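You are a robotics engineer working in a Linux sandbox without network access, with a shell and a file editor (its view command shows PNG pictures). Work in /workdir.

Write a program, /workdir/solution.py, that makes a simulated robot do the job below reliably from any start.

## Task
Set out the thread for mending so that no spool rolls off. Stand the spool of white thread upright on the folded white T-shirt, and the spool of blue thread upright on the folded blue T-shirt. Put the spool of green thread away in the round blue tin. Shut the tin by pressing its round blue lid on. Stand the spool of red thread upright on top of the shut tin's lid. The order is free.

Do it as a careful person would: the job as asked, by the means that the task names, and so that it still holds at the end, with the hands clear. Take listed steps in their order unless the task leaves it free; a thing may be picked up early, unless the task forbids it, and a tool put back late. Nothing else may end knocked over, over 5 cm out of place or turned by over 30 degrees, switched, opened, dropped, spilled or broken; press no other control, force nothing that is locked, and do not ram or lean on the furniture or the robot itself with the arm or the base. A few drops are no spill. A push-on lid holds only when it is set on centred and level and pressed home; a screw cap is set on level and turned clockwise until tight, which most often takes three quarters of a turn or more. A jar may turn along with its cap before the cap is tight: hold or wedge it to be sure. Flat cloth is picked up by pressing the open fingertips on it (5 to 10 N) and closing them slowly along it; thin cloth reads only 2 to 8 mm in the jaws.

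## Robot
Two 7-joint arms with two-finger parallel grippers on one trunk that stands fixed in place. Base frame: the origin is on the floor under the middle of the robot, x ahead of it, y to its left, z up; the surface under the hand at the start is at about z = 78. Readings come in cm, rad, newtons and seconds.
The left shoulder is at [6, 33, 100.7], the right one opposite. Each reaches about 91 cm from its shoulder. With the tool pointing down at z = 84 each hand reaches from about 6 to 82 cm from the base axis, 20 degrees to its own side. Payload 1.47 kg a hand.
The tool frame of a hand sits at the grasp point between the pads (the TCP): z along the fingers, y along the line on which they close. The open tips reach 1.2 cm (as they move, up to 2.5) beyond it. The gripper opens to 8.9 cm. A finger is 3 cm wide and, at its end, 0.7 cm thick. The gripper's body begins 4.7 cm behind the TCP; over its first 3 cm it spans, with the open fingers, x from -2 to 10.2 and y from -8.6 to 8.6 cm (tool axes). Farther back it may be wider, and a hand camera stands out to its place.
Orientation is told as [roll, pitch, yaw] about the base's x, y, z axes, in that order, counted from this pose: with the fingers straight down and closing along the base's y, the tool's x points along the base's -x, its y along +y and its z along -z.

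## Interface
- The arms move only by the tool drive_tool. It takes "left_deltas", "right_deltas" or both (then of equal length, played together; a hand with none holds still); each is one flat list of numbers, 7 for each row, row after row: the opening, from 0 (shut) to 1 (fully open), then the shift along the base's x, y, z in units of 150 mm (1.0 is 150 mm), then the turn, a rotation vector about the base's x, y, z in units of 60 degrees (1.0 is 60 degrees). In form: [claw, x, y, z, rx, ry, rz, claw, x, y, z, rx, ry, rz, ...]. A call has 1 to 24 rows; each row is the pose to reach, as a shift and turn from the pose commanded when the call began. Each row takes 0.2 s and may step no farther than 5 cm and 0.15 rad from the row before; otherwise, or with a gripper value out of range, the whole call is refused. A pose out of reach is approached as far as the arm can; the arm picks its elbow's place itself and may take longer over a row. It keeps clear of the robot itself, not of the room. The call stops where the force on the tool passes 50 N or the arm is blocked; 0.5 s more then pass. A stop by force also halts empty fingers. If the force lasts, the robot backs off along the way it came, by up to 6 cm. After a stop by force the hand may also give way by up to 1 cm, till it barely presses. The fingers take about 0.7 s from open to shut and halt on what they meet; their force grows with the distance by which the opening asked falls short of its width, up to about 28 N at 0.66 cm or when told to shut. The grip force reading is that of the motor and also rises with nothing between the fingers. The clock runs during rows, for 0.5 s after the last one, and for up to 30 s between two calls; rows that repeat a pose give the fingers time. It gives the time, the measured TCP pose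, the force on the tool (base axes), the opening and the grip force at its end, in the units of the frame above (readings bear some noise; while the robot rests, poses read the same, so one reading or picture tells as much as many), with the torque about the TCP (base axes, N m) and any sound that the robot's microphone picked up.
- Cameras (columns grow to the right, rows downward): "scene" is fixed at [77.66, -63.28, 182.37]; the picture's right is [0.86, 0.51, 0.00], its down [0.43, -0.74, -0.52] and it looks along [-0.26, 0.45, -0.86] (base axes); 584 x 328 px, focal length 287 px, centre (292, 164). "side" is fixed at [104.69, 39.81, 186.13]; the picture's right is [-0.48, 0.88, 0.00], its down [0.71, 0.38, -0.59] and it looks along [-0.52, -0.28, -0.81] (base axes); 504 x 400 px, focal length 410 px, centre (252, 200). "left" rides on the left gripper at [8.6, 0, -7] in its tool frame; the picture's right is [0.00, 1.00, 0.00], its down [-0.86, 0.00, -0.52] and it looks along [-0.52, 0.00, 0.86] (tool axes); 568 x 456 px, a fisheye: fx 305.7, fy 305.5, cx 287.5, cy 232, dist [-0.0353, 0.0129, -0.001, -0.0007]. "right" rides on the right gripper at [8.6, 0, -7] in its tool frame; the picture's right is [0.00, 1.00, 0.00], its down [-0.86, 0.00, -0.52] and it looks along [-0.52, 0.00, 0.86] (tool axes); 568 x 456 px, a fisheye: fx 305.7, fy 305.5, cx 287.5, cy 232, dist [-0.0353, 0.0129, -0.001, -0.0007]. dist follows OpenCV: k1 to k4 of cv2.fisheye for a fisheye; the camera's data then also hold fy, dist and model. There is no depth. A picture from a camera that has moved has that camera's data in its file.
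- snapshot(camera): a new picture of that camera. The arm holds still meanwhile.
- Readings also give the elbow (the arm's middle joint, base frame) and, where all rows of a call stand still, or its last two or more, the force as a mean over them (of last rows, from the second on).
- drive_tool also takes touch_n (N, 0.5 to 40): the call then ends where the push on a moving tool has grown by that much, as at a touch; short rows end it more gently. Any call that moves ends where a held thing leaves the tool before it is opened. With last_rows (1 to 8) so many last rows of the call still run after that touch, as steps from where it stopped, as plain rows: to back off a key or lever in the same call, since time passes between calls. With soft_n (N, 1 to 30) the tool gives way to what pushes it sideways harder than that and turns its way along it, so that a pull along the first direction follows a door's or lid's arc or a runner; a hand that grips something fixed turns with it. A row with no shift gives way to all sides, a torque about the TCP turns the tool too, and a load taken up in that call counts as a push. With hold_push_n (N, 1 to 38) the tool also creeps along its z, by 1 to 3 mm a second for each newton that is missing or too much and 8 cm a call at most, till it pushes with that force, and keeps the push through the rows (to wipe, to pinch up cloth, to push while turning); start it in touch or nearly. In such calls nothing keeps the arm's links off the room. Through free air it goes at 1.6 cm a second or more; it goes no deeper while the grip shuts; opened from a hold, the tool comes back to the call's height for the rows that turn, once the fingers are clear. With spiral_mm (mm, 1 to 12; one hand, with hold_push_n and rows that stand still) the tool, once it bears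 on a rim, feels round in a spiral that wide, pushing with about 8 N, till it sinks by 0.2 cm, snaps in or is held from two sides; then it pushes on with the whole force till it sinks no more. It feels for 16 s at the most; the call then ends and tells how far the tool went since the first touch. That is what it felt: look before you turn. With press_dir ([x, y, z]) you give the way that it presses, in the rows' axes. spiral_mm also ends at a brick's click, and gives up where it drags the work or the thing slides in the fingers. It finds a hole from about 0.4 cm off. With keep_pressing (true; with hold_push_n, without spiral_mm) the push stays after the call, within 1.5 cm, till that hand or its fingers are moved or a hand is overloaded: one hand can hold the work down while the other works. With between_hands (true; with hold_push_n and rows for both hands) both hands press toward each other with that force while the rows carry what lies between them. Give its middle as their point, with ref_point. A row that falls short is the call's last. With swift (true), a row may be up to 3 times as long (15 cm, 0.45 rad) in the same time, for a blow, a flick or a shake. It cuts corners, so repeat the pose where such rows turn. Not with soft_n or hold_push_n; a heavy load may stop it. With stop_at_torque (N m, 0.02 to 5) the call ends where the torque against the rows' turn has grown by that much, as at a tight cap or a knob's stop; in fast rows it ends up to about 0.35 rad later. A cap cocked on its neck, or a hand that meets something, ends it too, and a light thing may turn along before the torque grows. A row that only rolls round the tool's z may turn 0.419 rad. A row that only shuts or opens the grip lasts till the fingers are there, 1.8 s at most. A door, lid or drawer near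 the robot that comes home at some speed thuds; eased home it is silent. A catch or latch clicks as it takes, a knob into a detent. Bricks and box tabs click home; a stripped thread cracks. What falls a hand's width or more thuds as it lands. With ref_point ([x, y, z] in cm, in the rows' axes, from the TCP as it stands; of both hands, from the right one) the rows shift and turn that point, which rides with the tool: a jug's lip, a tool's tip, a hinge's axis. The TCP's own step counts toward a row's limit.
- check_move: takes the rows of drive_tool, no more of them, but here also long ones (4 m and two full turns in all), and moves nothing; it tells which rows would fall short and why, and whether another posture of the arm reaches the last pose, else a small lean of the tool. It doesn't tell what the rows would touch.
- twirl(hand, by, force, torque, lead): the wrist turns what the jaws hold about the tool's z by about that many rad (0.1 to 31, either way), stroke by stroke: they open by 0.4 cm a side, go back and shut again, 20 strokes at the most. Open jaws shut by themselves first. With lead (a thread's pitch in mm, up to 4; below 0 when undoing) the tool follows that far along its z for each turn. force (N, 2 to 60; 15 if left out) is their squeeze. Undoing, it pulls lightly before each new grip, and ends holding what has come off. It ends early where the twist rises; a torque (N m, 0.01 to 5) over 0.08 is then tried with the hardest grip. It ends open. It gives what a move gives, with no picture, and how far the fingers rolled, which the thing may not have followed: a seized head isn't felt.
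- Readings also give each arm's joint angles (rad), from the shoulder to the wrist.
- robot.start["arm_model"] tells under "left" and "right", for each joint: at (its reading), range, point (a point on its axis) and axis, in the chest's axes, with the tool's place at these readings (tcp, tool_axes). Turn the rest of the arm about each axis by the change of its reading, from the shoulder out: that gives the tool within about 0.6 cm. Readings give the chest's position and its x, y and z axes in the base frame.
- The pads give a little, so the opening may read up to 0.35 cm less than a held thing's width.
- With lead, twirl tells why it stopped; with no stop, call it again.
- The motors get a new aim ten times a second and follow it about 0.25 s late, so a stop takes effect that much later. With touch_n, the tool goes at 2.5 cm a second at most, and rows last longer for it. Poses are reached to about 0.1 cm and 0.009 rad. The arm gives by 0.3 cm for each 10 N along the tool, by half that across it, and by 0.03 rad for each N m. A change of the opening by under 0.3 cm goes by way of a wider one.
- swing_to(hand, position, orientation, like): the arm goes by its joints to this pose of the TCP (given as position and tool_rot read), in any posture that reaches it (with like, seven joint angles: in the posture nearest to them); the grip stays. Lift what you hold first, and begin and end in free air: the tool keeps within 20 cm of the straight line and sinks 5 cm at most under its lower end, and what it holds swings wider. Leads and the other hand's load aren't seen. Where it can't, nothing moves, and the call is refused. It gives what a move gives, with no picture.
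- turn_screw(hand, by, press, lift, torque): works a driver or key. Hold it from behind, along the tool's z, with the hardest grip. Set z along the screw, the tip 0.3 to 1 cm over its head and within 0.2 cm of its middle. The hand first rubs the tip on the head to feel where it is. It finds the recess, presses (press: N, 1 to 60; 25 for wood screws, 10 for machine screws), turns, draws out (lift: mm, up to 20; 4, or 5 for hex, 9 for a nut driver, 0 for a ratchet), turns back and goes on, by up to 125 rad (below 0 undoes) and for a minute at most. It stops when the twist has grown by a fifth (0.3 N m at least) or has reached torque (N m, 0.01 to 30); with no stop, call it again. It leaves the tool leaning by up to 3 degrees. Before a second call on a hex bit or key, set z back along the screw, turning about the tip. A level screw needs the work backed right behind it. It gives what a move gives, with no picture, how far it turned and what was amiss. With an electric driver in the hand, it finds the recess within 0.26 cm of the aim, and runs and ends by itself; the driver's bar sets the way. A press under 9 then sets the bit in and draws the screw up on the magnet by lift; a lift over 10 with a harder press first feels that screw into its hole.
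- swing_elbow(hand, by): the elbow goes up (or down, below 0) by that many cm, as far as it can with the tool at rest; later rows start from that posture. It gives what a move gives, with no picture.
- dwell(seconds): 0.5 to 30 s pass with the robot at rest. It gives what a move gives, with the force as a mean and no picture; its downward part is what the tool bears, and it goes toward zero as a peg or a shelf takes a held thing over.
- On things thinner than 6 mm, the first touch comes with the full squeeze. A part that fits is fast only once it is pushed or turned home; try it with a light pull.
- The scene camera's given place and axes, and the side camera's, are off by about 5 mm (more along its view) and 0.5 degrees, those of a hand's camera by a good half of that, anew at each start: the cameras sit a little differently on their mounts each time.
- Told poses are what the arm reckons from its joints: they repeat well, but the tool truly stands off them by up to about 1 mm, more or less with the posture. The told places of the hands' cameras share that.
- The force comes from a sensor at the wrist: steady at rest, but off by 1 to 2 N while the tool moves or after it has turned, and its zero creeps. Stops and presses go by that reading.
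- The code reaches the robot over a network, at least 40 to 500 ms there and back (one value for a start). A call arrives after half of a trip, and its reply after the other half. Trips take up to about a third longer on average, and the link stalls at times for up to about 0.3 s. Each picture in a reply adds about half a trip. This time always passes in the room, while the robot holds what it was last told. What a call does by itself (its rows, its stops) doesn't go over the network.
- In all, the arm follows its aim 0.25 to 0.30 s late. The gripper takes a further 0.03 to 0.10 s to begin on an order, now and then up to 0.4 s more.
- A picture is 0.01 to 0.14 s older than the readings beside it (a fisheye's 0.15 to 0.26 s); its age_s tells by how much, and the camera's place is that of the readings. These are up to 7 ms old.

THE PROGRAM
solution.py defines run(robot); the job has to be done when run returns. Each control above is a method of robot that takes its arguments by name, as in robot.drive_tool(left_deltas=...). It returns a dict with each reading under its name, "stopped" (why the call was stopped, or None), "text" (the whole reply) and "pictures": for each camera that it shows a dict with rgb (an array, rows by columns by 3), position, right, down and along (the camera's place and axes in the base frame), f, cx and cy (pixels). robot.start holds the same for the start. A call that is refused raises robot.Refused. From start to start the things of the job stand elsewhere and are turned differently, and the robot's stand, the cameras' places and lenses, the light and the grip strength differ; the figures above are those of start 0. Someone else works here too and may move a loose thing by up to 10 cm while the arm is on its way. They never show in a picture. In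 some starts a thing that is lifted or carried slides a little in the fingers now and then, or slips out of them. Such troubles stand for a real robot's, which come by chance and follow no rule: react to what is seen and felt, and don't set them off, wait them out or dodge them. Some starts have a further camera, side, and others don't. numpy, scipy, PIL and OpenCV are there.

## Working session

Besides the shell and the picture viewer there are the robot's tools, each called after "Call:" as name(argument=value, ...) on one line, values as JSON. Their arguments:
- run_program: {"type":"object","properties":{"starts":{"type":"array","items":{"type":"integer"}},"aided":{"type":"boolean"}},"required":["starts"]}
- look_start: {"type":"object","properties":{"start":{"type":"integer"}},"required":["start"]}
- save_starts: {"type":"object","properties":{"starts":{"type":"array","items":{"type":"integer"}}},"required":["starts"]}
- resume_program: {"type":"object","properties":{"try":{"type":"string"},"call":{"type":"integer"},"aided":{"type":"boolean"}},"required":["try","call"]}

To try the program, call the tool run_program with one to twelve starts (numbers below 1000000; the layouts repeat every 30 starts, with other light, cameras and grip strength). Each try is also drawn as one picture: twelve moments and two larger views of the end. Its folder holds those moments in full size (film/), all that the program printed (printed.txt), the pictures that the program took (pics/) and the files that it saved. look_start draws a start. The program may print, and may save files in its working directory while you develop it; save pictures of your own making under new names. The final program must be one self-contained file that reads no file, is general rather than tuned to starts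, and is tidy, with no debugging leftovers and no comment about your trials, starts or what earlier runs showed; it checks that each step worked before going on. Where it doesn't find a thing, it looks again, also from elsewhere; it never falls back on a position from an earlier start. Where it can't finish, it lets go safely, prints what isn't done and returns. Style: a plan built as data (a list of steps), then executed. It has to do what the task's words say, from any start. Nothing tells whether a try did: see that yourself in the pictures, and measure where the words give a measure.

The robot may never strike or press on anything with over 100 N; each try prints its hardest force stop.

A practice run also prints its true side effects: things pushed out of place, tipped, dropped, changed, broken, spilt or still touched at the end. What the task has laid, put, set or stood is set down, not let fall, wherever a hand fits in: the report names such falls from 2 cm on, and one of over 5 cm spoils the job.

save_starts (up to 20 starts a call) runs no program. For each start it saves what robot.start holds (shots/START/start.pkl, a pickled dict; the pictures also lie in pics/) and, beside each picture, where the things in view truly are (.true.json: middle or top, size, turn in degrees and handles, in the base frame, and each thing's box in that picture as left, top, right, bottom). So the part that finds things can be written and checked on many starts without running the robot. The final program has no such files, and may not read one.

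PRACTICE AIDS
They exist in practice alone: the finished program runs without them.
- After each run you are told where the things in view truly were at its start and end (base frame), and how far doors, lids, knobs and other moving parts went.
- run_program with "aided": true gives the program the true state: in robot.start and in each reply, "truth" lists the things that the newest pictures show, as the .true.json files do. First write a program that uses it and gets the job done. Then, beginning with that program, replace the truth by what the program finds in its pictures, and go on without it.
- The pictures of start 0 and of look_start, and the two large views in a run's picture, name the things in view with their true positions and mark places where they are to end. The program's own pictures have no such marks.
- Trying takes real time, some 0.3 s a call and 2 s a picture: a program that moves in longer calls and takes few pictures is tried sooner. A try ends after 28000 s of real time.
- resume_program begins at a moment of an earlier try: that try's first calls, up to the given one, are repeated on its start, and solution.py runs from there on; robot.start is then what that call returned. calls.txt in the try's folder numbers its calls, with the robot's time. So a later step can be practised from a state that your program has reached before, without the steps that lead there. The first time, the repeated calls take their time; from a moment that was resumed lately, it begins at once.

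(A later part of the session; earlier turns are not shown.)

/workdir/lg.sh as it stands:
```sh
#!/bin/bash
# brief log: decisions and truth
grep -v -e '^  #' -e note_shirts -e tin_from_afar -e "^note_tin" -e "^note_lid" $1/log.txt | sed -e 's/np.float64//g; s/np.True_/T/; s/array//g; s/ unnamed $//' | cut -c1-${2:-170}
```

Call:
run_program(starts=[42,43,44,45,46,47,48,49,37], aided=true)

```text
start 42: the program ran to its end; ended at 250 s after 119 calls; force stops 0; side effects: none; picture: runs/021_start42/film.png
truly, at the start (base frame, cm): thread spool middle [39.3, 19.4, 80.1], turned -71.0 degrees; folded t-shirt middle [51.5, 41.0, 79.0], turned 0.0 degrees; thread spool middle [41.0, -12.3, 80.1], turned -59.0 degrees; folded t-shirt middle [51.0, -38.0, 79.0], turned 0.0 degrees; thread spool middle [42.1, 2.4, 80.1], turned 148.0 degrees; sewing tin middle [56.0, 12.5, 82.2], turned -90.0 degrees; thread spool middle [40.6, 9.2, 80.1], turned 79.0 degrees; lid middle [56.0, -9.5, 79.7], turned -90.0 degrees
truly, at the end (base frame, cm): thread spool middle [51.1, 39.9, 82.2], turned -129.0 degrees; folded t-shirt middle [51.5, 41.0, 79.0], turned 0.0 degrees; thread spool middle [50.9, -38.0, 82.2], turned -95.0 degrees; folded t-shirt middle [51.0, -38.0, 79.0], turned 0.0 degrees; thread spool middle [56.2, 12.4, 80.5], turned 159.0 degrees; sewing tin middle [56.1, 12.4, 82.2], turned -90.0 degrees; thread spool middle [60.0, 12.3, 89.1], turned 93.0 degrees; lid middle [56.1, 12.4, 86.8], turned -90.0 degrees
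truly, parts that move: iron's heat dial turns from 0 (shut) to 270 (open) degrees: 0 at the start, 0 to 0 on the way, 0 at the end; iron's steam burst button slides from 0 (shut) to 3 (open) mm: -0 at the start, -0 to -0 on the way, -0 at the end; iron's spray button slides from 0 (shut) to 3 (open) mm: -0 at the start, -0 to -0 on the way, -0 at the end; iron's filler flap turns from 0 (shut) to 100 (open) degrees: -0 at the start, -0 to -0 on the way, -0 at the end
All done.

start 43: the program ran to its end; ended at 260 s after 122 calls; force stops 0; side effects: none; picture: runs/021_start43/film.png
truly, at the start (base frame, cm): thread spool middle [34.4, 0.7, 80.1], turned 36.0 degrees; folded t-shirt middle [46.5, 41.0, 79.0], turned 0.0 degrees; thread spool middle [34.9, -6.0, 80.1], turned -118.0 degrees; folded t-shirt middle [44.4, -49.7, 79.0], turned -175.0 degrees; thread spool middle [37.1, 16.7, 80.1], turned 158.0 degrees; sewing tin middle [51.0, 12.5, 82.2], turned -90.0 degrees; thread spool middle [35.5, 7.5, 80.1], turned -6.0 degrees; lid middle [51.0, -9.5, 79.7], turned -90.0 degrees
truly, at the end (base frame, cm): thread spool middle [46.0, 39.9, 82.2], turned 41.0 degrees; folded t-shirt middle [46.5, 41.0, 79.0], turned 0.0 degrees; thread spool middle [44.1, -49.0, 82.2], turned 177.0 degrees; folded t-shirt middle [44.4, -49.7, 79.0], turned -175.0 degrees; thread spool middle [51.2, 12.5, 80.5], turned 161.0 degrees; sewing tin middle [51.2, 12.5, 82.2], turned -90.0 degrees; thread spool middle [54.8, 12.4, 89.1], turned 12.0 degrees; lid middle [51.2, 12.5, 86.8], turned -90.0 degrees
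truly, parts that move: iron's heat dial turns from 0 (shut) to 270 (open) degrees: 0 at the start, 0 to 0 on the way, 0 at the end; iron's steam burst button slides from 0 (shut) to 3 (open) mm: -0 at the start, -0 to -0 on the way, -0 at the end; iron's spray button slides from 0 (shut) to 3 (open) mm: -0 at the start, -0 to -0 on the way, -0 at the end; iron's steam slider slides from 0 (shut) to 8 (open) mm: 0 at the start, 0 to 0 on the way, 0 at the end; iron's filler flap turns from 0 (shut) to 100 (open) degrees: -0 at the start, -0 to -0 on the way, -0 at the end
All done.

start 44: the program ran to its end; ended at 225 s after 113 calls; force stops 0; side effects: none; picture: runs/021_start44/film.png
truly, at the start (base frame, cm): thread spool middle [40.8, 21.2, 80.1], turned -82.0 degrees; folded t-shirt middle [48.7, 49.8, 79.0], turned -174.0 degrees; thread spool middle [42.8, -15.5, 80.1], turned 22.0 degrees; folded t-shirt middle [51.0, -38.0, 79.0], turned 0.0 degrees; thread spool middle [43.1, 5.7, 80.1], turned -11.0 degrees; sewing tin middle [56.0, 12.5, 82.2], turned -90.0 degrees; thread spool middle [40.1, 10.3, 80.1], turned 95.0 degrees; lid middle [56.0, -9.5, 79.7], turned -90.0 degrees
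truly, at the end (base frame, cm): thread spool middle [48.0, 48.9, 82.2], turned -42.0 degrees; folded t-shirt middle [48.7, 49.8, 79.0], turned -174.0 degrees; thread spool middle [51.0, -38.0, 82.2], turned -10.0 degrees; folded t-shirt middle [51.0, -38.0, 79.0], turned 0.0 degrees; thread spool middle [56.3, 12.5, 80.5], turned -19.0 degrees; sewing tin middle [56.2, 12.4, 82.2], turned -90.0 degrees; thread spool middle [59.4, 14.4, 89.1], turned 109.0 degrees; lid middle [56.2, 12.4, 86.8], turned -90.0 degrees
truly, parts that move: iron's heat dial turns from 0 (shut) to 270 (open) degrees: 0 at the start, 0 to 0 on the way, 0 at the end; iron's steam burst button slides from 0 (shut) to 3 (open) mm: -0 at the start, -0 to -0 on the way, -0 at the end; iron's spray button slides from 0 (shut) to 3 (open) mm: -0 at the start, -0 to -0 on the way, -0 at the end; iron's steam slider slides from 0 (shut) to 8 (open) mm: 0 at the start, 0 to 0 on the way, 0 at the end; iron's filler flap turns from 0 (shut) to 100 (open) degrees: -0 at the start, -0 to -0 on the way, -0 at the end
All done.

start 45: the program ran to its end; ended at 217 s after 114 calls; force stops 0; side effects: none; picture: runs/021_start45/film.png
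truly, at the start (base frame, cm): thread spool middle [41.5, 2.8, 80.1], turned 29.0 degrees; folded t-shirt middle [51.5, 41.0, 79.0], turned 0.0 degrees; thread spool middle [40.1, -17.1, 80.1], turned 105.0 degrees; folded t-shirt middle [51.0, -38.0, 79.0], turned 0.0 degrees; thread spool middle [39.3, 10.4, 80.1], turned 28.0 degrees; sewing tin middle [56.0, 12.5, 82.2], turned -90.0 degrees; thread spool middle [41.5, -8.9, 80.1], turned -166.0 degrees; lid middle [56.0, -9.5, 79.7], turned -90.0 degrees
truly, at the end (base frame, cm): thread spool middle [50.9, 40.0, 82.2], turned 78.0 degrees; folded t-shirt middle [51.5, 41.0, 79.0], turned 0.0 degrees; thread spool middle [50.0, -38.0, 82.2], turned 134.0 degrees; folded t-shirt middle [51.0, -38.0, 79.0], turned 0.0 degrees; thread spool middle [56.2, 12.3, 80.5], turned 41.0 degrees; sewing tin middle [56.2, 12.4, 82.2], turned -90.0 degrees; thread spool middle [59.7, 12.3, 89.1], turned -137.0 degrees; lid middle [56.2, 12.4, 86.8], turned -90.0 degrees
truly, parts that move: iron's heat dial turns from 0 (shut) to 270 (open) degrees: 0 at the start, 0 to 0 on the way, 0 at the end; iron's steam burst button slides from 0 (shut) to 3 (open) mm: -0 at the start, -0 to -0 on the way, -0 at the end; iron's spray button slides from 0 (shut) to 3 (open) mm: -0 at the start, -0 to -0 on the way, -0 at the end; iron's steam slider slides from 0 (shut) to 8 (open) mm: 0 at the start, 0 to 0 on the way, 0 at the end; iron's filler flap turns from 0 (shut) to 100 (open) degrees: -0 at the start, -0 to -0 on the way, -0 at the end
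All done.

start 46: the program ran to its end; ended at 275 s after 120 calls; force stops 0; side effects: none; picture: runs/021_start46/film.png
truly, at the start (base frame, cm): thread spool middle [36.8, 18.1, 80.1], turned 6.0 degrees; folded t-shirt middle [48.9, 48.9, 79.0], turned -177.0 degrees; thread spool middle [34.6, -12.7, 80.1], turned -160.0 degrees; folded t-shirt middle [46.0, -33.0, 79.0], turned 0.0 degrees; thread spool middle [36.0, 11.0, 80.1], turned -90.0 degrees; sewing tin middle [51.0, 17.5, 82.2], turned -90.0 degrees; thread spool middle [34.5, -0.9, 80.1], turned -128.0 degrees; lid middle [51.0, -4.5, 79.7], turned -90.0 degrees
truly, at the end (base frame, cm): thread spool middle [49.0, 48.0, 82.2], turned 51.0 degrees; folded t-shirt middle [48.9, 48.9, 79.0], turned -177.0 degrees; thread spool middle [45.0, -33.0, 82.2], turned -114.0 degrees; folded t-shirt middle [46.0, -33.0, 79.0], turned 0.0 degrees; thread spool middle [51.2, 17.4, 80.5], turned -73.0 degrees; sewing tin middle [51.1, 17.4, 82.2], turned -90.0 degrees; thread spool middle [54.2, 19.2, 89.1], turned -93.0 degrees; lid middle [51.1, 17.4, 86.8], turned -90.0 degrees
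truly, parts that move: iron's heat dial turns from 0 (shut) to 270 (open) degrees: 0 at the start, 0 to 0 on the way, 0 at the end; iron's steam burst button slides from 0 (shut) to 3 (open) mm: -0 at the start, -0 to -0 on the way, -0 at the end; iron's spray button slides from 0 (shut) to 3 (open) mm: -0 at the start, -0 to -0 on the way, -0 at the end; iron's steam slider slides from 0 (shut) to 8 (open) mm: 0 at the start, 0 to 0 on the way, 0 at the end; iron's filler flap turns from 0 (shut) to 100 (open) degrees: -0 at the start, -0 to -0 on the way, -0 at the end
All done.

start 47: the program ran to its end; ended at 221 s after 119 calls; force stops 0; side effects: none; picture: runs/021_start47/film.png
truly, at the start (base frame, cm): thread spool middle [35.1, 20.3, 80.1], turned -112.0 degrees; folded t-shirt middle [46.5, 41.0, 79.0], turned 0.0 degrees; thread spool middle [35.3, -15.5, 80.1], turned 52.0 degrees; folded t-shirt middle [46.0, -38.0, 79.0], turned 0.0 degrees; thread spool middle [37.1, -6.1, 80.1], turned -24.0 degrees; sewing tin middle [51.0, 12.5, 82.2], turned -90.0 degrees; thread spool middle [36.8, 11.8, 80.1], turned 50.0 degrees; lid middle [51.0, -9.5, 79.7], turned -90.0 degrees
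truly, at the end (base frame, cm): thread spool middle [45.9, 40.0, 82.2], turned -78.0 degrees; folded t-shirt middle [46.5, 41.0, 79.0], turned 0.0 degrees; thread spool middle [46.0, -38.0, 82.2], turned 15.0 degrees; folded t-shirt middle [46.0, -38.0, 79.0], turned 0.0 degrees; thread spool middle [51.1, 12.3, 80.5], turned 3.0 degrees; sewing tin middle [51.2, 12.4, 82.2], turned -90.0 degrees; thread spool middle [54.8, 12.2, 89.1], turned 62.0 degrees; lid middle [51.2, 12.4, 86.8], turned -90.0 degrees
truly, parts that move: iron's heat dial turns from 0 (shut) to 270 (open) degrees: 0 at the start, 0 to 0 on the way, 0 at the end; iron's steam burst button slides from 0 (shut) to 3 (open) mm: -0 at the start, -0 to -0 on the way, -0 at the end; iron's spray button slides from 0 (shut) to 3 (open) mm: -0 at the start, -0 to -0 on the way, -0 at the end; iron's steam slider slides from 0 (shut) to 8 (open) mm: 0 at the start, 0 to 0 on the way, 0 at the end; iron's filler flap turns from 0 (shut) to 100 (open) degrees: -0 at the start, -0 to -0 on the way, -0 at the end
All done.

start 48: the program ran to its end; ended at 242 s after 127 calls; force stops 0; side effects: none; picture: runs/021_start48/film.png
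truly, at the start (base frame, cm): thread spool middle [34.1, 19.3, 80.1], turned 141.0 degrees; folded t-shirt middle [46.5, 41.0, 79.0], turned 0.0 degrees; thread spool middle [34.6, -11.7, 80.1], turned -84.0 degrees; folded t-shirt middle [42.7, -41.1, 79.0], turned -179.0 degrees; thread spool middle [33.4, 8.6, 80.1], turned -46.0 degrees; sewing tin middle [51.0, 12.5, 82.2], turned -90.0 degrees; thread spool middle [36.7, -19.0, 80.1], turned 31.0 degrees; lid middle [51.0, -9.5, 79.7], turned -90.0 degrees
truly, at the end (base frame, cm): thread spool middle [46.0, 40.0, 82.2], turned -178.0 degrees; folded t-shirt middle [46.5, 41.0, 79.0], turned 0.0 degrees; thread spool middle [42.0, -40.1, 82.2], turned -132.0 degrees; folded t-shirt middle [42.7, -41.1, 79.0], turned -179.0 degrees; thread spool middle [51.1, 12.3, 80.5], turned -29.0 degrees; sewing tin middle [51.2, 12.4, 82.2], turned -90.0 degrees; thread spool middle [55.0, 12.6, 89.1], turned 102.0 degrees; lid middle [51.2, 12.4, 86.8], turned -90.0 degrees
truly, parts that move: iron's heat dial turns from 0 (shut) to 270 (open) degrees: 0 at the start, 0 to 0 on the way, 0 at the end; iron's steam burst button slides from 0 (shut) to 3 (open) mm: -0 at the start, -0 to -0 on the way, -0 at the end; iron's spray button slides from 0 (shut) to 3 (open) mm: -0 at the start, -0 to -0 on the way, -0 at the end; iron's steam slider slides from 0 (shut) to 8 (open) mm: 0 at the start, 0 to 0 on the way, 0 at the end; iron's filler flap turns from 0 (shut) to 100 (open) degrees: -0 at the start, -0 to -0 on the way, -0 at the end
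All done.

start 49: the program ran to its end; ended at 222 s after 114 calls; force stops 0; side effects: none; picture: runs/021_start49/film.png
truly, at the start (base frame, cm): thread spool middle [38.8, 17.0, 80.1], turned -58.0 degrees; folded t-shirt middle [51.5, 46.0, 79.0], turned 0.0 degrees; thread spool middle [40.1, -10.8, 80.1], turned -101.0 degrees; folded t-shirt middle [51.0, -33.0, 79.0], turned 0.0 degrees; thread spool middle [39.3, 9.2, 80.1], turned 83.0 degrees; sewing tin middle [56.0, 17.5, 82.2], turned -90.0 degrees; thread spool middle [38.4, 1.4, 80.1], turned -88.0 degrees; lid middle [56.0, -4.5, 79.7], turned -90.0 degrees
truly, at the end (base frame, cm): thread spool middle [51.1, 45.2, 82.2], turned -17.0 degrees; folded t-shirt middle [51.5, 46.0, 79.0], turned 0.0 degrees; thread spool middle [51.0, -33.0, 82.2], turned -134.0 degrees; folded t-shirt middle [51.0, -33.0, 79.0], turned 0.0 degrees; thread spool middle [56.0, 17.5, 80.5], turned 102.0 degrees; sewing tin middle [56.1, 17.5, 82.2], turned -90.0 degrees; thread spool middle [59.2, 19.3, 89.1], turned -58.0 degrees; lid middle [56.1, 17.5, 86.8], turned -90.0 degrees
truly, parts that move: iron's heat dial turns from 0 (shut) to 270 (open) degrees: 0 at the start, 0 to 0 on the way, 0 at the end; iron's steam burst button slides from 0 (shut) to 3 (open) mm: -0 at the start, -0 to -0 on the way, -0 at the end; iron's spray button slides from 0 (shut) to 3 (open) mm: -0 at the start, -0 to -0 on the way, -0 at the end; iron's steam slider slides from 0 (shut) to 8 (open) mm: 0 at the start, 0 to 0 on the way, 0 at the end; iron's filler flap turns from 0 (shut) to 100 (open) degrees: -0 at the start, -0 to -0 on the way, -0 at the end
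All done.

start 37: the program ran to its end; ended at 345 s after 156 calls; force stops 0; side effects: none; picture: runs/021_start37/film.png
truly, at the start (base frame, cm): thread spool middle [38.4, 17.4, 80.1], turned 102.0 degrees; folded t-shirt middle [51.5, 41.0, 79.0], turned 0.0 degrees; thread spool middle [41.2, -17.8, 80.1], turned -82.0 degrees; folded t-shirt middle [51.0, -38.0, 79.0], turned 0.0 degrees; thread spool middle [38.4, 6.1, 80.1], turned 76.0 degrees; sewing tin middle [56.0, 12.5, 82.2], turned -90.0 degrees; thread spool middle [41.4, -6.6, 80.1], turned 19.0 degrees; lid middle [56.0, -9.5, 79.7], turned -90.0 degrees
truly, at the end (base frame, cm): thread spool middle [50.9, 39.9, 82.2], turned 137.0 degrees; folded t-shirt middle [51.5, 41.0, 79.0], turned 0.0 degrees; thread spool middle [50.9, -38.0, 82.2], turned -92.0 degrees; folded t-shirt middle [51.0, -38.0, 79.0], turned 0.0 degrees; thread spool middle [56.0, 12.3, 80.5], turned 94.0 degrees; sewing tin middle [56.1, 12.4, 82.2], turned -90.0 degrees; thread spool middle [59.8, 12.3, 89.1], turned 45.0 degrees; lid middle [56.1, 12.4, 86.8], turned -89.0 degrees
truly, parts that move: iron's heat dial turns from 0 (shut) to 270 (open) degrees: 0 at the start, 0 to 0 on the way, 0 at the end; iron's steam burst button slides from 0 (shut) to 3 (open) mm: -0 at the start, -0 to -0 on the way, -0 at the end; iron's spray button slides from 0 (shut) to 3 (open) mm: -0 at the start, -0 to -0 on the way, -0 at the end; iron's filler flap turns from 0 (shut) to 100 (open) degrees: -0 at the start, -0 to -0 on the way, -0 at the end
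T: stand the blue spool on the blue shirt: the right hand doesn't hold the blue spool (any more)
T: press the lid on the tin: the left hand doesn't hold the lid (any more)
All done.
```

View /workdir/runs/021_start37/film.png

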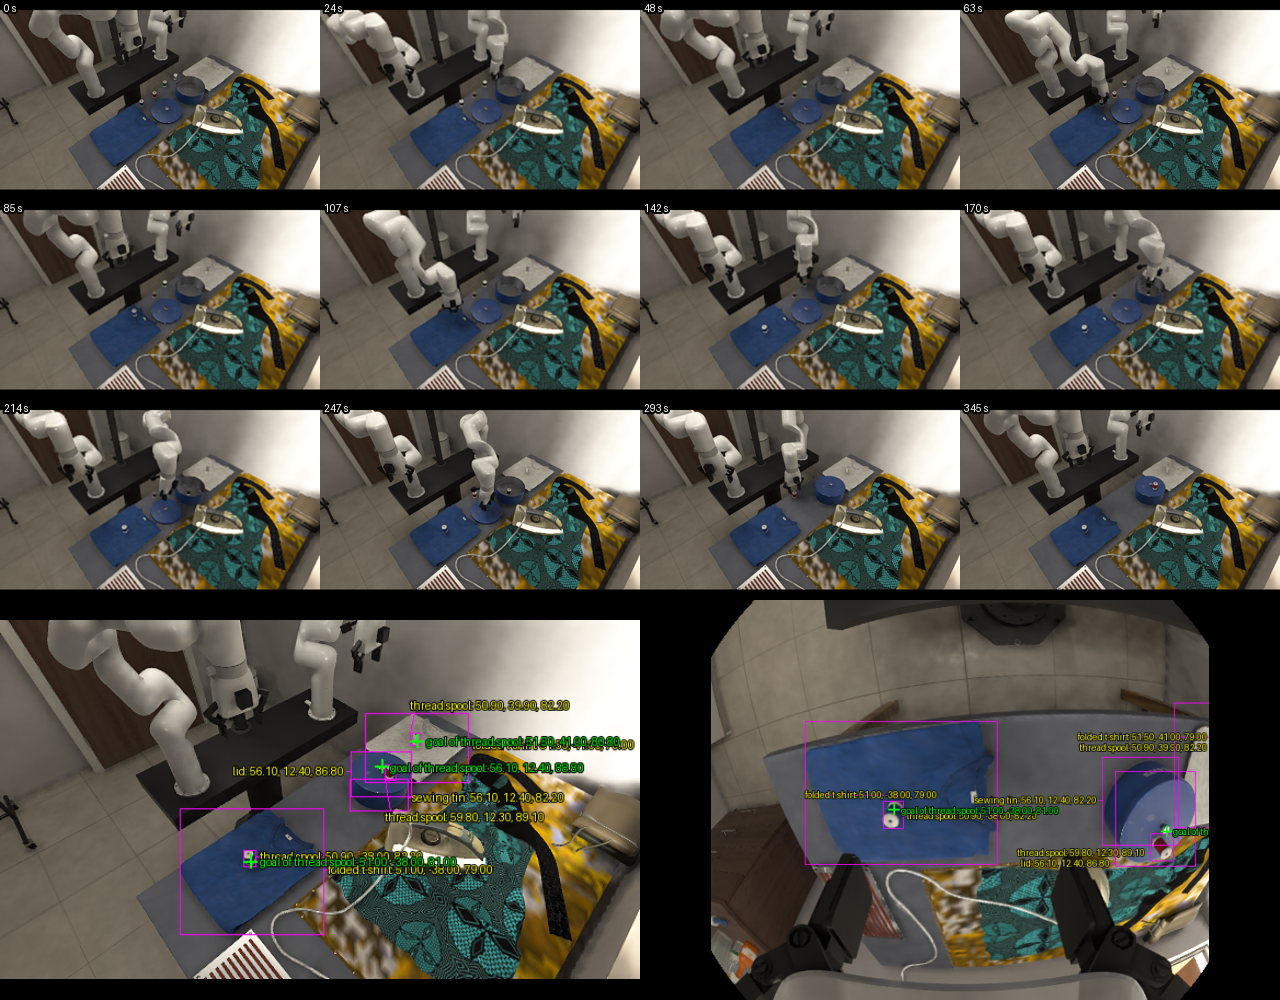

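```bash
cd /workdir && ./lg.sh runs/021_start37 150 | head -70; cat runs/021_start37/printed.txt | tail -5
```

```text
    TRUE spool[38.4, 17.4, 80.1]/0 t-shirt[51.5, 41.0, 79.0]/0 spool[41.2, -17.8, 80.1]/0 t-shirt[51.0, -38.0, 79.0]/0 spool[38.4, 6.1, 80.1]/0 tin[56
note_spools 0.6s white[38.58 17.12 80.15]1.08 red[41.16 -6.47 80.15]1.00 blue[ 41.28 -17.65  80.15]1.07 green[38.59  5.72 80.15]1.00
choose_move 0.6s ('left', ([38.58, 17.12, 80.95]), (0.65), 0.0, 6.0, True, ([51., 40., 80.]), True)
note_spools 0.2s white[38.49 17.34 80.15]1.10 green[38.47  5.85 80.15]1.06
note_spools 0.1s white[38.51 17.38 80.15]1.06 green[38.56  5.86 80.15]1.06
    TRUE spool[38.4, 17.3, 80.1]/0
    TRUE spool[38.4, 17.3, 83.1]/0
    TRUE spool[50.9, 39.9, 85.1]/0
    TRUE spool[50.9, 39.9, 82.2]/0
note_spools 0.1s white[51.04 39.87 82.15]0.86
note_spools 0.5s green[38.16  6.39 80.15]1.00 red[41.22 -6.35 80.15]0.99 blue[ 41.28 -17.64  80.15]1.06
choose_move 0.5s ('right', ([ 41.28, -17.64,  80.95]), (1.83), 0.0, 6.0, True, ([ 51., -38.,  80.]), True)
note_spools 0.1s red[41.34 -6.58 80.15]0.90 blue[ 41.37 -17.8   80.15]1.05
note_spools 0.1s red[41.45 -6.58 80.15]0.91 blue[ 41.37 -17.85  80.15]1.06
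    TRUE spool[41.4, -17.8, 80.1]/0
    TRUE spool[41.4, -17.8, 85.1]/0
    TRUE spool[45.5, -26.9, 82.2]/0
Trouble while trying to stand the blue spool on the blue shirt: the right hand doesn't hold the blue spool (any more)
note_spools 0.6s green[38.19  6.36 80.15]0.98 red[41.21 -6.46 80.15]0.99 blue[ 45.49 -26.84  82.15]1.00 white[50.87 39.61 82.15]0.70
choose_move 0.5s ('right', ([ 45.49, -26.84,  82.95]), (0.65), 0.0, 6.0, True, ([ 51., -38.,  80.]), True)
note_spools 0.1s blue[ 45.55 -26.8   82.15]1.08
note_spools 0.2s blue[ 45.58 -26.85  82.15]1.06
    TRUE spool[45.5, -26.9, 85.2]/1
    TRUE spool[50.9, -38.0, 85.2]/0
    TRUE spool[50.9, -38.0, 82.2]/1
    TRUE spool[50.9, -38.0, 82.2]/0
note_spools 0.1s blue[ 51.03 -37.95  82.15]1.07
note_spools 0.6s green[38.65  5.63 80.15]0.99 red[41.19 -6.45 80.15]0.99 blue[ 50.88 -37.9   82.15]0.94 white[51.   39.7  82.15]0.60
choose_move 0.8s ('left', ([38.65,  5.63, 80.95]), (0.65), 0.0, 6.0, True, ([55.27, 12.8 , 78.4 ]), True)
note_spools 0.2s green[38.42  6.01 80.15]1.07 red[41.55 -6.86 80.15]1.09
note_spools 0.2s green[38.48  5.95 80.15]1.06 red[41.61 -6.99 80.15]1.06
    TRUE spool[38.4, 6.0, 80.2]/0
    TRUE spool[38.5, 6.0, 86.7]/0
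    TRUE spool[55.1, 12.8, 91.7]/0
    TRUE spool[55.1, 12.8, 91.6]/0
    TRUE spool[55.9, 12.4, 84.1]/0
    TRUE spool[55.9, 12.4, 80.6]/0
    TRUE spool[55.9, 12.4, 80.5]/0
note_spools 0.2s green[55.95 12.33 80.55]1.07
note_spools 0.7s green[55.76 12.92 80.55]0.96 red[41.26 -6.4  80.15]1.00 blue[ 50.94 -37.92  82.15]0.96
note_spools 0.1s green[55.94 12.29 80.55]1.06
    TRUE lid[56.0, -9.6, 79.7]/0
    TRUE lid[56.1, -9.9, 79.7]/0
Trouble while trying to press the lid on the tin: the left hand doesn't hold the lid (any more)
note_spools 0.6s green[56.36 12.03 80.55]0.96 red[41.74 -7.22 80.15]0.99 blue[ 50.95 -37.87  82.15]0.93 white[51.   39.64 82.15]0.74
note_spools 0.1s green[55.93 12.29 80.55]1.07
    TRUE lid[56.1, -10.0, 79.7]/0
    TRUE lid[56.0, -10.0, 90.1]/1
    TRUE lid[56.0, 12.4, 90.0]/0
    TRUE lid[56.1, 12.5, 86.9]/0
    TRUE spool[56.0, 12.3, 80.5]/0 tin[56.1, 12.4, 82.2]/0 lid[56.1, 12.4, 86.8]/0
note_spools 0.6s white[51.   39.53 82.15]0.61 red[41.67 -7.16 80.15]0.99 blue[ 50.99 -37.96  82.15]0.94
choose_move 0.9s ('left', ([41.67, -7.16, 81.11]), (0.65), -0.12, 6.0, True, ([60.21, 12.09, 86.95]), True)
note_spools 0.2s red[41.4  -6.79 80.15]1.08
note_spools 0.1s red[41.42 -6.67 80.15]1.06
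    TRUE spool[41.4, -6.7, 80.2]/1
    TRUE spool[41.3, -6.6, 83.1]/1
    TRUE spool[60.2, 12.1, 93.7]/0
    TRUE spool[60.2, 12.0, 93.7]/0
    TRUE spool[59.7, 12.3, 92.5]/0
    TRUE spool[59.7, 12.3, 89.1]/0
    TRUE spool[59.8, 12.3, 89.1]/0
note_spools 0.2s red[59.74 12.22 89.1 ]1.08
note_spools 0.6s red[60.16 12.16 89.1 ]0.97 blue[ 50.93 -37.89  82.15]0.93
note_spools 0.1s white[51.05 39.91 82.15]0.83
note_spools 0.7s red[59.66 12.73 89.1 ]0.97 blue[ 50.96 -37.93  82.15]0.96
All done.
T: stand the blue spool on the blue shirt: the right hand doesn't hold the blue spool (any more)
T: press the lid on the tin: the left hand doesn't hold the lid (any more)
All done.
```

Call:
run_program(starts=[60,61,62,63,64,65,66,67,68,69,70,71], aided=true)

```text
start 60: the program ran to its end; ended at 226 s after 123 calls; force stops 0; side effects: none; picture: runs/022_start60/film.png
truly, at the start (base frame, cm): thread spool middle [43.3, 23.7, 80.1], turned -167.0 degrees; folded t-shirt middle [51.1, 48.1, 79.0], turned -176.0 degrees; thread spool middle [39.3, -11.3, 80.1], turned -57.0 degrees; folded t-shirt middle [49.6, -39.3, 79.0], turned -178.0 degrees; thread spool middle [38.8, 7.6, 80.1], turned 83.0 degrees; sewing tin middle [56.0, 12.5, 82.2], turned -90.0 degrees; thread spool middle [38.1, -2.4, 80.1], turned 10.0 degrees; lid middle [56.0, -9.5, 79.7], turned -90.0 degrees
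truly, at the end (base frame, cm): thread spool middle [50.9, 46.9, 82.2], turned 149.0 degrees; folded t-shirt middle [51.1, 48.1, 79.0], turned -176.0 degrees; thread spool middle [49.0, -39.0, 82.2], turned -98.0 degrees; folded t-shirt middle [49.6, -39.3, 79.0], turned -178.0 degrees; thread spool middle [56.4, 12.3, 80.5], turned 99.0 degrees; sewing tin middle [56.3, 12.4, 82.2], turned -90.0 degrees; thread spool middle [59.8, 14.2, 89.1], turned 39.0 degrees; lid middle [56.3, 12.4, 86.8], turned -90.0 degrees
truly, parts that move: iron's heat dial turns from 0 (shut) to 270 (open) degrees: 0 at the start, 0 to 0 on the way, 0 at the end; iron's steam burst button slides from 0 (shut) to 3 (open) mm: -0 at the start, -0 to -0 on the way, -0 at the end; iron's spray button slides from 0 (shut) to 3 (open) mm: -0 at the start, -0 to -0 on the way, -0 at the end; iron's filler flap turns from 0 (shut) to 100 (open) degrees: -0 at the start, -0 to -0 on the way, -0 at the end; iron's steam slider slides from 0 (shut) to 8 (open) mm: 0 at the start, 0 to 0 on the way, 0 at the end
All done.

start 61: the program ran to its end; ended at 235 s after 114 calls; force stops 0; side effects: none; picture: runs/022_start61/film.png
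truly, at the start (base frame, cm): thread spool middle [33.5, 17.9, 80.1], turned 120.0 degrees; folded t-shirt middle [46.5, 41.0, 79.0], turned 0.0 degrees; thread spool middle [36.1, -10.6, 80.1], turned 12.0 degrees; folded t-shirt middle [46.0, -38.0, 79.0], turned 0.0 degrees; thread spool middle [36.1, 0.7, 80.1], turned -32.0 degrees; sewing tin middle [51.0, 12.5, 82.2], turned -90.0 degrees; thread spool middle [37.2, -17.5, 80.1], turned -165.0 degrees; lid middle [51.0, -9.5, 79.7], turned -90.0 degrees
truly, at the end (base frame, cm): thread spool middle [46.1, 40.1, 82.2], turned 160.0 degrees; folded t-shirt middle [46.5, 41.0, 79.0], turned 0.0 degrees; thread spool middle [46.0, -37.9, 82.2], turned -32.0 degrees; folded t-shirt middle [46.0, -38.0, 79.0], turned 0.0 degrees; thread spool middle [51.2, 12.5, 80.5], turned -10.0 degrees; sewing tin middle [51.1, 12.5, 82.2], turned -90.0 degrees; thread spool middle [54.7, 12.5, 89.1], turned -130.0 degrees; lid middle [51.1, 12.5, 86.8], turned -90.0 degrees
truly, parts that move: iron's heat dial turns from 0 (shut) to 270 (open) degrees: 0 at the start, 0 to 0 on the way, 0 at the end; iron's steam burst button slides from 0 (shut) to 3 (open) mm: -0 at the start, -0 to -0 on the way, -0 at the end; iron's spray button slides from 0 (shut) to 3 (open) mm: -0 at the start, -0 to -0 on the way, -0 at the end; iron's steam slider slides from 0 (shut) to 8 (open) mm: 0 at the start, 0 to 0 on the way, 0 at the end; iron's filler flap turns from 0 (shut) to 100 (open) degrees: -0 at the start, -0 to -0 on the way, -0 at the end
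All done.

start 62: the program ran to its end; ended at 270 s after 125 calls; force stops 0; side effects: none; picture: runs/022_start62/film.png
truly, at the start (base frame, cm): thread spool middle [43.1, 15.5, 80.1], turned -99.0 degrees; folded t-shirt middle [51.5, 41.0, 79.0], turned 0.0 degrees; thread spool middle [39.1, -12.5, 80.1], turned 146.0 degrees; folded t-shirt middle [51.1, -43.9, 79.0], turned -2.0 degrees; thread spool middle [42.2, 2.4, 80.1], turned -9.0 degrees; sewing tin middle [56.0, 12.5, 82.2], turned -90.0 degrees; thread spool middle [42.8, -22.3, 80.1], turned 21.0 degrees; lid middle [56.0, -9.5, 79.7], turned -90.0 degrees
truly, at the end (base frame, cm): thread spool middle [50.9, 39.8, 82.2], turned 138.0 degrees; folded t-shirt middle [51.5, 41.0, 79.0], turned 0.0 degrees; thread spool middle [51.0, -43.9, 82.2], turned 101.0 degrees; folded t-shirt middle [51.1, -43.9, 79.0], turned -2.0 degrees; thread spool middle [56.1, 12.5, 80.5], turned 9.0 degrees; sewing tin middle [56.2, 12.4, 82.2], turned -90.0 degrees; thread spool middle [59.7, 12.4, 89.1], turned 68.0 degrees; lid middle [56.2, 12.4, 86.8], turned -90.0 degrees
truly, parts that move: iron's heat dial turns from 0 (shut) to 270 (open) degrees: 0 at the start, 0 to 0 on the way, 0 at the end; iron's steam burst button slides from 0 (shut) to 3 (open) mm: -0 at the start, -0 to -0 on the way, -0 at the end; iron's spray button slides from 0 (shut) to 3 (open) mm: -0 at the start, -0 to -0 on the way, -0 at the end; iron's steam slider slides from 0 (shut) to 8 (open) mm: 0 at the start, 0 to 0 on the way, 0 at the end; iron's filler flap turns from 0 (shut) to 100 (open) degrees: -0 at the start, -0 to -0 on the way, -0 at the end
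All done.

start 63: the program ran to its end; ended at 1037 s after 384 calls; force stops 0; side effects: none; picture: runs/022_start63/film.png
truly, at the start (base frame, cm): thread spool middle [46.4, 26.7, 80.1], turned -79.0 degrees; folded t-shirt middle [51.2, 49.6, 79.0], turned -91.0 degrees; thread spool middle [42.2, -7.8, 80.1], turned 113.0 degrees; folded t-shirt middle [51.0, -38.0, 79.0], turned 0.0 degrees; thread spool middle [40.7, -0.5, 80.1], turned -44.0 degrees; sewing tin middle [56.0, 12.5, 82.2], turned -90.0 degrees; thread spool middle [41.8, 20.4, 80.1], turned 96.0 degrees; lid middle [56.0, -9.5, 79.7], turned -90.0 degrees
truly, at the end (base frame, cm): thread spool middle [50.0, 48.1, 82.2], turned -111.0 degrees; folded t-shirt middle [51.2, 49.6, 79.0], turned -91.0 degrees; thread spool middle [46.0, -32.0, 82.2], turned -27.0 degrees; folded t-shirt middle [51.7, -36.7, 79.0], turned -1.0 degrees; thread spool middle [56.2, 12.2, 80.5], turned -22.0 degrees; sewing tin middle [56.2, 12.4, 82.2], turned -90.0 degrees; thread spool middle [60.0, 12.3, 89.1], turned 95.0 degrees; lid middle [56.2, 12.4, 86.8], turned -89.0 degrees
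truly, parts that move: iron's heat dial turns from 0 (shut) to 270 (open) degrees: 0 at the start, 0 to 0 on the way, 0 at the end; iron's steam burst button slides from 0 (shut) to 3 (open) mm: -0 at the start, -0 to -0 on the way, -0 at the end; iron's spray button slides from 0 (shut) to 3 (open) mm: -0 at the start, -0 to -0 on the way, -0 at the end; iron's steam slider slides from 0 (shut) to 8 (open) mm: 0 at the start, 0 to 0 on the way, 0 at the end; iron's filler flap turns from 0 (shut) to 100 (open) degrees: -0 at the start, -0 to -0 on the way, -0 at the end
T: stand the blue spool on the blue shirt: the right hand doesn't hold the blue spool (any more)
T: stand the blue spool on the blue shirt: the blue spool doesn't keep its place
T: put the green spool in the tin: the tin seems to have been moved
T: press the lid on the tin: the left hand doesn't hold the lid (any more)
T: press the lid on the tin: the lid doesn't settle on the rim
T: stand the blue spool on the blue shirt: the blue spool doesn't keep its place
T: stand the blue spool on the blue shirt: the blue spool doesn't keep its place
All done.

start 64: the program ran to its end; ended at 239 s after 114 calls; force stops 0; side effects: none; picture: runs/022_start64/film.png
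truly, at the start (base frame, cm): thread spool middle [35.0, 11.4, 80.1], turned 100.0 degrees; folded t-shirt middle [46.5, 41.0, 79.0], turned 0.0 degrees; thread spool middle [33.5, -11.7, 80.1], turned 39.0 degrees; folded t-shirt middle [46.0, -38.0, 79.0], turned 0.0 degrees; thread spool middle [35.0, 3.7, 80.1], turned -24.0 degrees; sewing tin middle [51.0, 12.5, 82.2], turned -90.0 degrees; thread spool middle [33.5, -3.6, 80.1], turned -19.0 degrees; lid middle [51.0, -9.5, 79.7], turned -90.0 degrees; iron's steam burst button middle [81.8, 6.5, 91.7], slid to -0.0 (shut 0.0, open 0.3); iron's heat dial middle [77.7, 3.5, 85.3], turned to 0.0 degrees (shut 0.0, open 270.0)
truly, at the end (base frame, cm): thread spool middle [46.0, 39.9, 82.2], turned 147.0 degrees; folded t-shirt middle [46.5, 41.0, 79.0], turned 0.0 degrees; thread spool middle [45.1, -38.0, 82.2], turned -6.0 degrees; folded t-shirt middle [46.0, -38.0, 79.0], turned 0.0 degrees; thread spool middle [51.1, 12.3, 80.5], turned -2.0 degrees; sewing tin middle [51.2, 12.4, 82.2], turned -90.0 degrees; thread spool middle [54.8, 12.3, 89.1], turned 11.0 degrees; lid middle [51.2, 12.4, 86.8], turned -90.0 degrees
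truly, parts that move: iron's steam burst button slides from 0 (shut) to 3 (open) mm: -0 at the start, -0 to -0 on the way, -0 at the end; iron's heat dial turns from 0 (shut) to 270 (open) degrees: 0 at the start, 0 to 0 on the way, 0 at the end; iron's spray button slides from 0 (shut) to 3 (open) mm: -0 at the start, -0 to -0 on the way, -0 at the end; iron's filler flap turns from 0 (shut) to 100 (open) degrees: -0 at the start, -0 to -0 on the way, -0 at the end; iron's steam slider slides from 0 (shut) to 8 (open) mm: 0 at the start, 0 to 0 on the way, 0 at the end
All done.

start 65: the program ran to its end; ended at 229 s after 113 calls; force stops 0; side effects: none; picture: runs/022_start65/film.png
truly, at the start (base frame, cm): thread spool middle [39.6, 18.2, 80.1], turned 174.0 degrees; folded t-shirt middle [49.5, 49.8, 79.0], turned 169.0 degrees; thread spool middle [39.5, -16.0, 80.1], turned 145.0 degrees; folded t-shirt middle [51.0, -38.0, 79.0], turned 0.0 degrees; thread spool middle [41.2, 1.2, 80.1], turned 139.0 degrees; sewing tin middle [56.0, 12.5, 82.2], turned -90.0 degrees; thread spool middle [38.3, -6.2, 80.1], turned 22.0 degrees; lid middle [56.0, -9.5, 79.7], turned -90.0 degrees
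truly, at the end (base frame, cm): thread spool middle [48.9, 48.9, 82.2], turned -142.0 degrees; folded t-shirt middle [49.5, 49.8, 79.0], turned 169.0 degrees; thread spool middle [50.0, -38.1, 82.2], turned 111.0 degrees; folded t-shirt middle [51.0, -38.0, 79.0], turned 0.0 degrees; thread spool middle [60.8, 15.4, 80.5], turned 158.0 degrees; sewing tin middle [56.3, 12.4, 82.2], turned -90.0 degrees; thread spool middle [60.0, 12.3, 89.1], turned 52.0 degrees; lid middle [56.3, 12.4, 86.8], turned -90.0 degrees
truly, parts that move: iron's heat dial turns from 0 (shut) to 270 (open) degrees: 0 at the start, 0 to 0 on the way, 0 at the end; iron's steam burst button slides from 0 (shut) to 3 (open) mm: -0 at the start, -0 to -0 on the way, -0 at the end; iron's spray button slides from 0 (shut) to 3 (open) mm: -0 at the start, -0 to -0 on the way, -0 at the end; iron's steam slider slides from 0 (shut) to 8 (open) mm: 0 at the start, 0 to 0 on the way, 0 at the end; iron's filler flap turns from 0 (shut) to 100 (open) degrees: -0 at the start, -0 to -0 on the way, -0 at the end
All done.

start 66: the program ran to its end; ended at 248 s after 121 calls; force stops 0; side effects: none; picture: runs/022_start66/film.png
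truly, at the start (base frame, cm): thread spool middle [45.8, 21.7, 80.1], turned 33.0 degrees; folded t-shirt middle [55.6, 45.2, 79.0], turned -4.0 degrees; thread spool middle [46.6, 0.7, 80.1], turned 120.0 degrees; folded t-shirt middle [53.6, -44.5, 79.0], turned 177.0 degrees; thread spool middle [43.3, 8.0, 80.1], turned -169.0 degrees; sewing tin middle [61.0, 12.5, 82.2], turned -90.0 degrees; thread spool middle [46.9, -13.0, 80.1], turned -148.0 degrees; lid middle [61.0, -9.5, 79.7], turned -90.0 degrees
truly, at the end (base frame, cm): thread spool middle [54.9, 44.0, 82.2], turned 61.0 degrees; folded t-shirt middle [55.6, 45.2, 79.0], turned -4.0 degrees; thread spool middle [53.0, -43.9, 82.2], turned 68.0 degrees; folded t-shirt middle [53.6, -44.5, 79.0], turned 177.0 degrees; thread spool middle [61.1, 12.5, 80.5], turned -155.0 degrees; sewing tin middle [61.2, 12.5, 82.2], turned -90.0 degrees; thread spool middle [64.3, 14.4, 89.1], turned -118.0 degrees; lid middle [61.2, 12.5, 86.8], turned -90.0 degrees
truly, parts that move: iron's heat dial turns from 0 (shut) to 270 (open) degrees: 0 at the start, 0 to 0 on the way, 0 at the end; iron's steam burst button slides from 0 (shut) to 3 (open) mm: -0 at the start, -0 to -0 on the way, -0 at the end; iron's spray button slides from 0 (shut) to 3 (open) mm: -0 at the start, -0 to -0 on the way, -0 at the end; iron's filler flap turns from 0 (shut) to 100 (open) degrees: -0 at the start, -0 to -0 on the way, -0 at the end
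All done.

start 67: the program ran to its end; ended at 231 s after 113 calls; force stops 0; side effects: none; picture: runs/022_start67/film.png
truly, at the start (base frame, cm): thread spool middle [38.4, 17.4, 80.1], turned 102.0 degrees; folded t-shirt middle [51.5, 41.0, 79.0], turned 0.0 degrees; thread spool middle [41.2, -17.8, 80.1], turned -82.0 degrees; folded t-shirt middle [51.0, -38.0, 79.0], turned 0.0 degrees; thread spool middle [38.4, 6.1, 80.1], turned 76.0 degrees; sewing tin middle [56.0, 12.5, 82.2], turned -90.0 degrees; thread spool middle [41.4, -6.6, 80.1], turned 19.0 degrees; lid middle [56.0, -9.5, 79.7], turned -90.0 degrees
truly, at the end (base frame, cm): thread spool middle [50.8, 39.9, 82.2], turned 137.0 degrees; folded t-shirt middle [51.5, 41.0, 79.0], turned 0.0 degrees; thread spool middle [50.0, -37.9, 82.2], turned -54.0 degrees; folded t-shirt middle [51.0, -38.0, 79.0], turned 0.0 degrees; thread spool middle [56.0, 12.4, 80.5], turned 95.0 degrees; sewing tin middle [56.2, 12.4, 82.2], turned -90.0 degrees; thread spool middle [59.8, 12.4, 89.1], turned 44.0 degrees; lid middle [56.2, 12.4, 86.8], turned -90.0 degrees
truly, parts that move: iron's heat dial turns from 0 (shut) to 270 (open) degrees: 0 at the start, 0 to 0 on the way, 0 at the end; iron's steam burst button slides from 0 (shut) to 3 (open) mm: -0 at the start, -0 to -0 on the way, -0 at the end; iron's spray button slides from 0 (shut) to 3 (open) mm: -0 at the start, -0 to -0 on the way, -0 at the end; iron's steam slider slides from 0 (shut) to 8 (open) mm: 0 at the start, 0 to 0 on the way, 0 at the end; iron's filler flap turns from 0 (shut) to 100 (open) degrees: -0 at the start, -0 to -0 on the way, -0 at the end
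All done.

start 68: the program ran to its end; ended at 290 s after 147 calls; force stops 0; side effects: none; picture: runs/022_start68/film.png
truly, at the start (base frame, cm): thread spool middle [40.4, 20.1, 80.1], turned 121.0 degrees; folded t-shirt middle [51.5, 41.0, 79.0], turned 0.0 degrees; thread spool middle [39.8, -8.7, 80.1], turned 126.0 degrees; folded t-shirt middle [49.8, -42.0, 79.0], turned 179.0 degrees; thread spool middle [40.5, 7.5, 80.1], turned -37.0 degrees; sewing tin middle [56.0, 12.5, 82.2], turned -90.0 degrees; thread spool middle [42.6, -20.2, 80.1], turned 83.0 degrees; lid middle [56.0, -9.5, 79.7], turned -90.0 degrees
truly, at the end (base frame, cm): thread spool middle [50.9, 40.0, 82.2], turned 150.0 degrees; folded t-shirt middle [51.5, 41.0, 79.0], turned 0.0 degrees; thread spool middle [49.1, -42.2, 82.2], turned 86.0 degrees; folded t-shirt middle [49.8, -42.0, 79.0], turned 179.0 degrees; thread spool middle [56.1, 12.4, 80.5], turned -22.0 degrees; sewing tin middle [56.1, 12.4, 82.2], turned -90.0 degrees; thread spool middle [59.8, 12.3, 89.1], turned 57.0 degrees; lid middle [56.1, 12.4, 86.8], turned -89.0 degrees
truly, parts that move: iron's heat dial turns from 0 (shut) to 270 (open) degrees: 0 at the start, 0 to 0 on the way, 0 at the end; iron's steam burst button slides from 0 (shut) to 3 (open) mm: -0 at the start, -0 to -0 on the way, -0 at the end; iron's spray button slides from 0 (shut) to 3 (open) mm: -0 at the start, -0 to -0 on the way, -0 at the end; iron's steam slider slides from 0 (shut) to 8 (open) mm: 0 at the start, 0 to 0 on the way, 0 at the end; iron's filler flap turns from 0 (shut) to 100 (open) degrees: -0 at the start, -0 to -0 on the way, -0 at the end
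T: press the lid on the tin: the left hand doesn't hold the lid (any more)
T: press the lid on the tin: the left hand didn't arrive (it fell short)
All done.

start 69: the program ran to its end; ended at 241 s after 120 calls; force stops 0; side effects: none; picture: runs/022_start69/film.png
truly, at the start (base frame, cm): thread spool middle [42.3, 12.9, 80.1], turned -71.0 degrees; folded t-shirt middle [51.5, 41.0, 79.0], turned 0.0 degrees; thread spool middle [42.9, -8.2, 80.1], turned -171.0 degrees; folded t-shirt middle [51.0, -38.0, 79.0], turned 0.0 degrees; thread spool middle [39.3, 3.9, 80.1], turned -110.0 degrees; sewing tin middle [56.0, 12.5, 82.2], turned -90.0 degrees; thread spool middle [42.6, -2.6, 80.1], turned 123.0 degrees; lid middle [56.0, -9.5, 79.7], turned -90.0 degrees
truly, at the end (base frame, cm): thread spool middle [51.0, 40.0, 82.2], turned -33.0 degrees; folded t-shirt middle [51.5, 41.0, 79.0], turned 0.0 degrees; thread spool middle [50.1, -38.0, 82.2], turned -166.0 degrees; folded t-shirt middle [51.0, -38.0, 79.0], turned 0.0 degrees; thread spool middle [55.9, 12.5, 80.5], turned -92.0 degrees; sewing tin middle [56.0, 12.5, 82.2], turned -90.0 degrees; thread spool middle [59.2, 14.3, 89.1], turned 148.0 degrees; lid middle [56.0, 12.5, 86.8], turned -90.0 degrees
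truly, parts that move: iron's heat dial turns from 0 (shut) to 270 (open) degrees: 0 at the start, 0 to 0 on the way, 0 at the end; iron's steam burst button slides from 0 (shut) to 3 (open) mm: -0 at the start, -0 to -0 on the way, -0 at the end; iron's spray button slides from 0 (shut) to 3 (open) mm: -0 at the start, -0 to -0 on the way, -0 at the end; iron's steam slider slides from 0 (shut) to 8 (open) mm: 0 at the start, 0 to 0 on the way, 0 at the end; iron's filler flap turns from 0 (shut) to 100 (open) degrees: -0 at the start, -0 to -0 on the way, -0 at the end
All done.

start 70: the program ran to its end; ended at 257 s after 120 calls; force stops 0; side effects: none; picture: runs/022_start70/film.png
truly, at the start (base frame, cm): thread spool middle [40.0, 5.8, 80.1], turned -77.0 degrees; folded t-shirt middle [51.5, 36.0, 79.0], turned 0.0 degrees; thread spool middle [41.6, -15.5, 80.1], turned -159.0 degrees; folded t-shirt middle [48.7, -47.0, 79.0], turned 6.0 degrees; thread spool middle [39.0, 0.5, 80.1], turned -76.0 degrees; sewing tin middle [56.0, 7.5, 82.2], turned -90.0 degrees; thread spool middle [39.7, -5.4, 80.1], turned 133.0 degrees; lid middle [56.0, -14.5, 79.7], turned -90.0 degrees
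truly, at the end (base frame, cm): thread spool middle [50.9, 34.8, 82.2], turned -80.0 degrees; folded t-shirt middle [51.5, 36.0, 79.0], turned 0.0 degrees; thread spool middle [48.0, -46.0, 82.2], turned 158.0 degrees; folded t-shirt middle [48.7, -47.0, 79.0], turned 6.0 degrees; thread spool middle [55.9, 7.6, 80.5], turned -119.0 degrees; sewing tin middle [56.1, 7.6, 82.2], turned -90.0 degrees; thread spool middle [59.6, 7.6, 89.1], turned 157.0 degrees; lid middle [56.1, 7.6, 86.8], turned -90.0 degrees
truly, parts that move: iron's heat dial turns from 0 (shut) to 270 (open) degrees: 0 at the start, 0 to 0 on the way, 0 at the end; iron's steam burst button slides from 0 (shut) to 3 (open) mm: -0 at the start, -0 to -0 on the way, -0 at the end; iron's spray button slides from 0 (shut) to 3 (open) mm: -0 at the start, -0 to -0 on the way, -0 at the end; iron's filler flap turns from 0 (shut) to 100 (open) degrees: -0 at the start, -0 to -0 on the way, -0 at the end; iron's steam slider slides from 0 (shut) to 8 (open) mm: 0 at the start, 0 to 0 on the way, 0 at the end
All done.

start 71: the program ran to its end; ended at 233 s after 114 calls; force stops 0; side effects: none; picture: runs/022_start71/film.png
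truly, at the start (base frame, cm): thread spool middle [39.9, 20.0, 80.1], turned 53.0 degrees; folded t-shirt middle [51.5, 46.0, 79.0], turned 0.0 degrees; thread spool middle [42.6, -7.6, 80.1], turned -47.0 degrees; folded t-shirt middle [48.7, -44.4, 79.0], turned -173.0 degrees; thread spool middle [40.1, 6.7, 80.1], turned -156.0 degrees; sewing tin middle [56.0, 17.5, 82.2], turned -90.0 degrees; thread spool middle [38.9, 2.0, 80.1], turned 83.0 degrees; lid middle [56.0, -4.5, 79.7], turned -90.0 degrees
truly, at the end (base frame, cm): thread spool middle [51.1, 44.9, 82.2], turned 89.0 degrees; folded t-shirt middle [51.5, 46.0, 79.0], turned 0.0 degrees; thread spool middle [48.0, -44.0, 82.2], turned -96.0 degrees; folded t-shirt middle [48.7, -44.4, 79.0], turned -173.0 degrees; thread spool middle [56.2, 17.5, 80.5], turned 180.0 degrees; sewing tin middle [56.2, 17.4, 82.2], turned -90.0 degrees; thread spool middle [59.5, 19.3, 89.1], turned 112.0 degrees; lid middle [56.2, 17.4, 86.8], turned -90.0 degrees
truly, parts that move: iron's heat dial turns from 0 (shut) to 270 (open) degrees: 0 at the start, 0 to 0 on the way, 0 at the end; iron's steam burst button slides from 0 (shut) to 3 (open) mm: -0 at the start, -0 to -0 on the way, -0 at the end; iron's spray button slides from 0 (shut) to 3 (open) mm: -0 at the start, -0 to -0 on the way, -0 at the end; iron's steam slider slides from 0 (shut) to 8 (open) mm: 0 at the start, 0 to 0 on the way, 0 at the end; iron's filler flap turns from 0 (shut) to 100 (open) degrees: -0 at the start, -0 to -0 on the way, -0 at the end
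All done.
```

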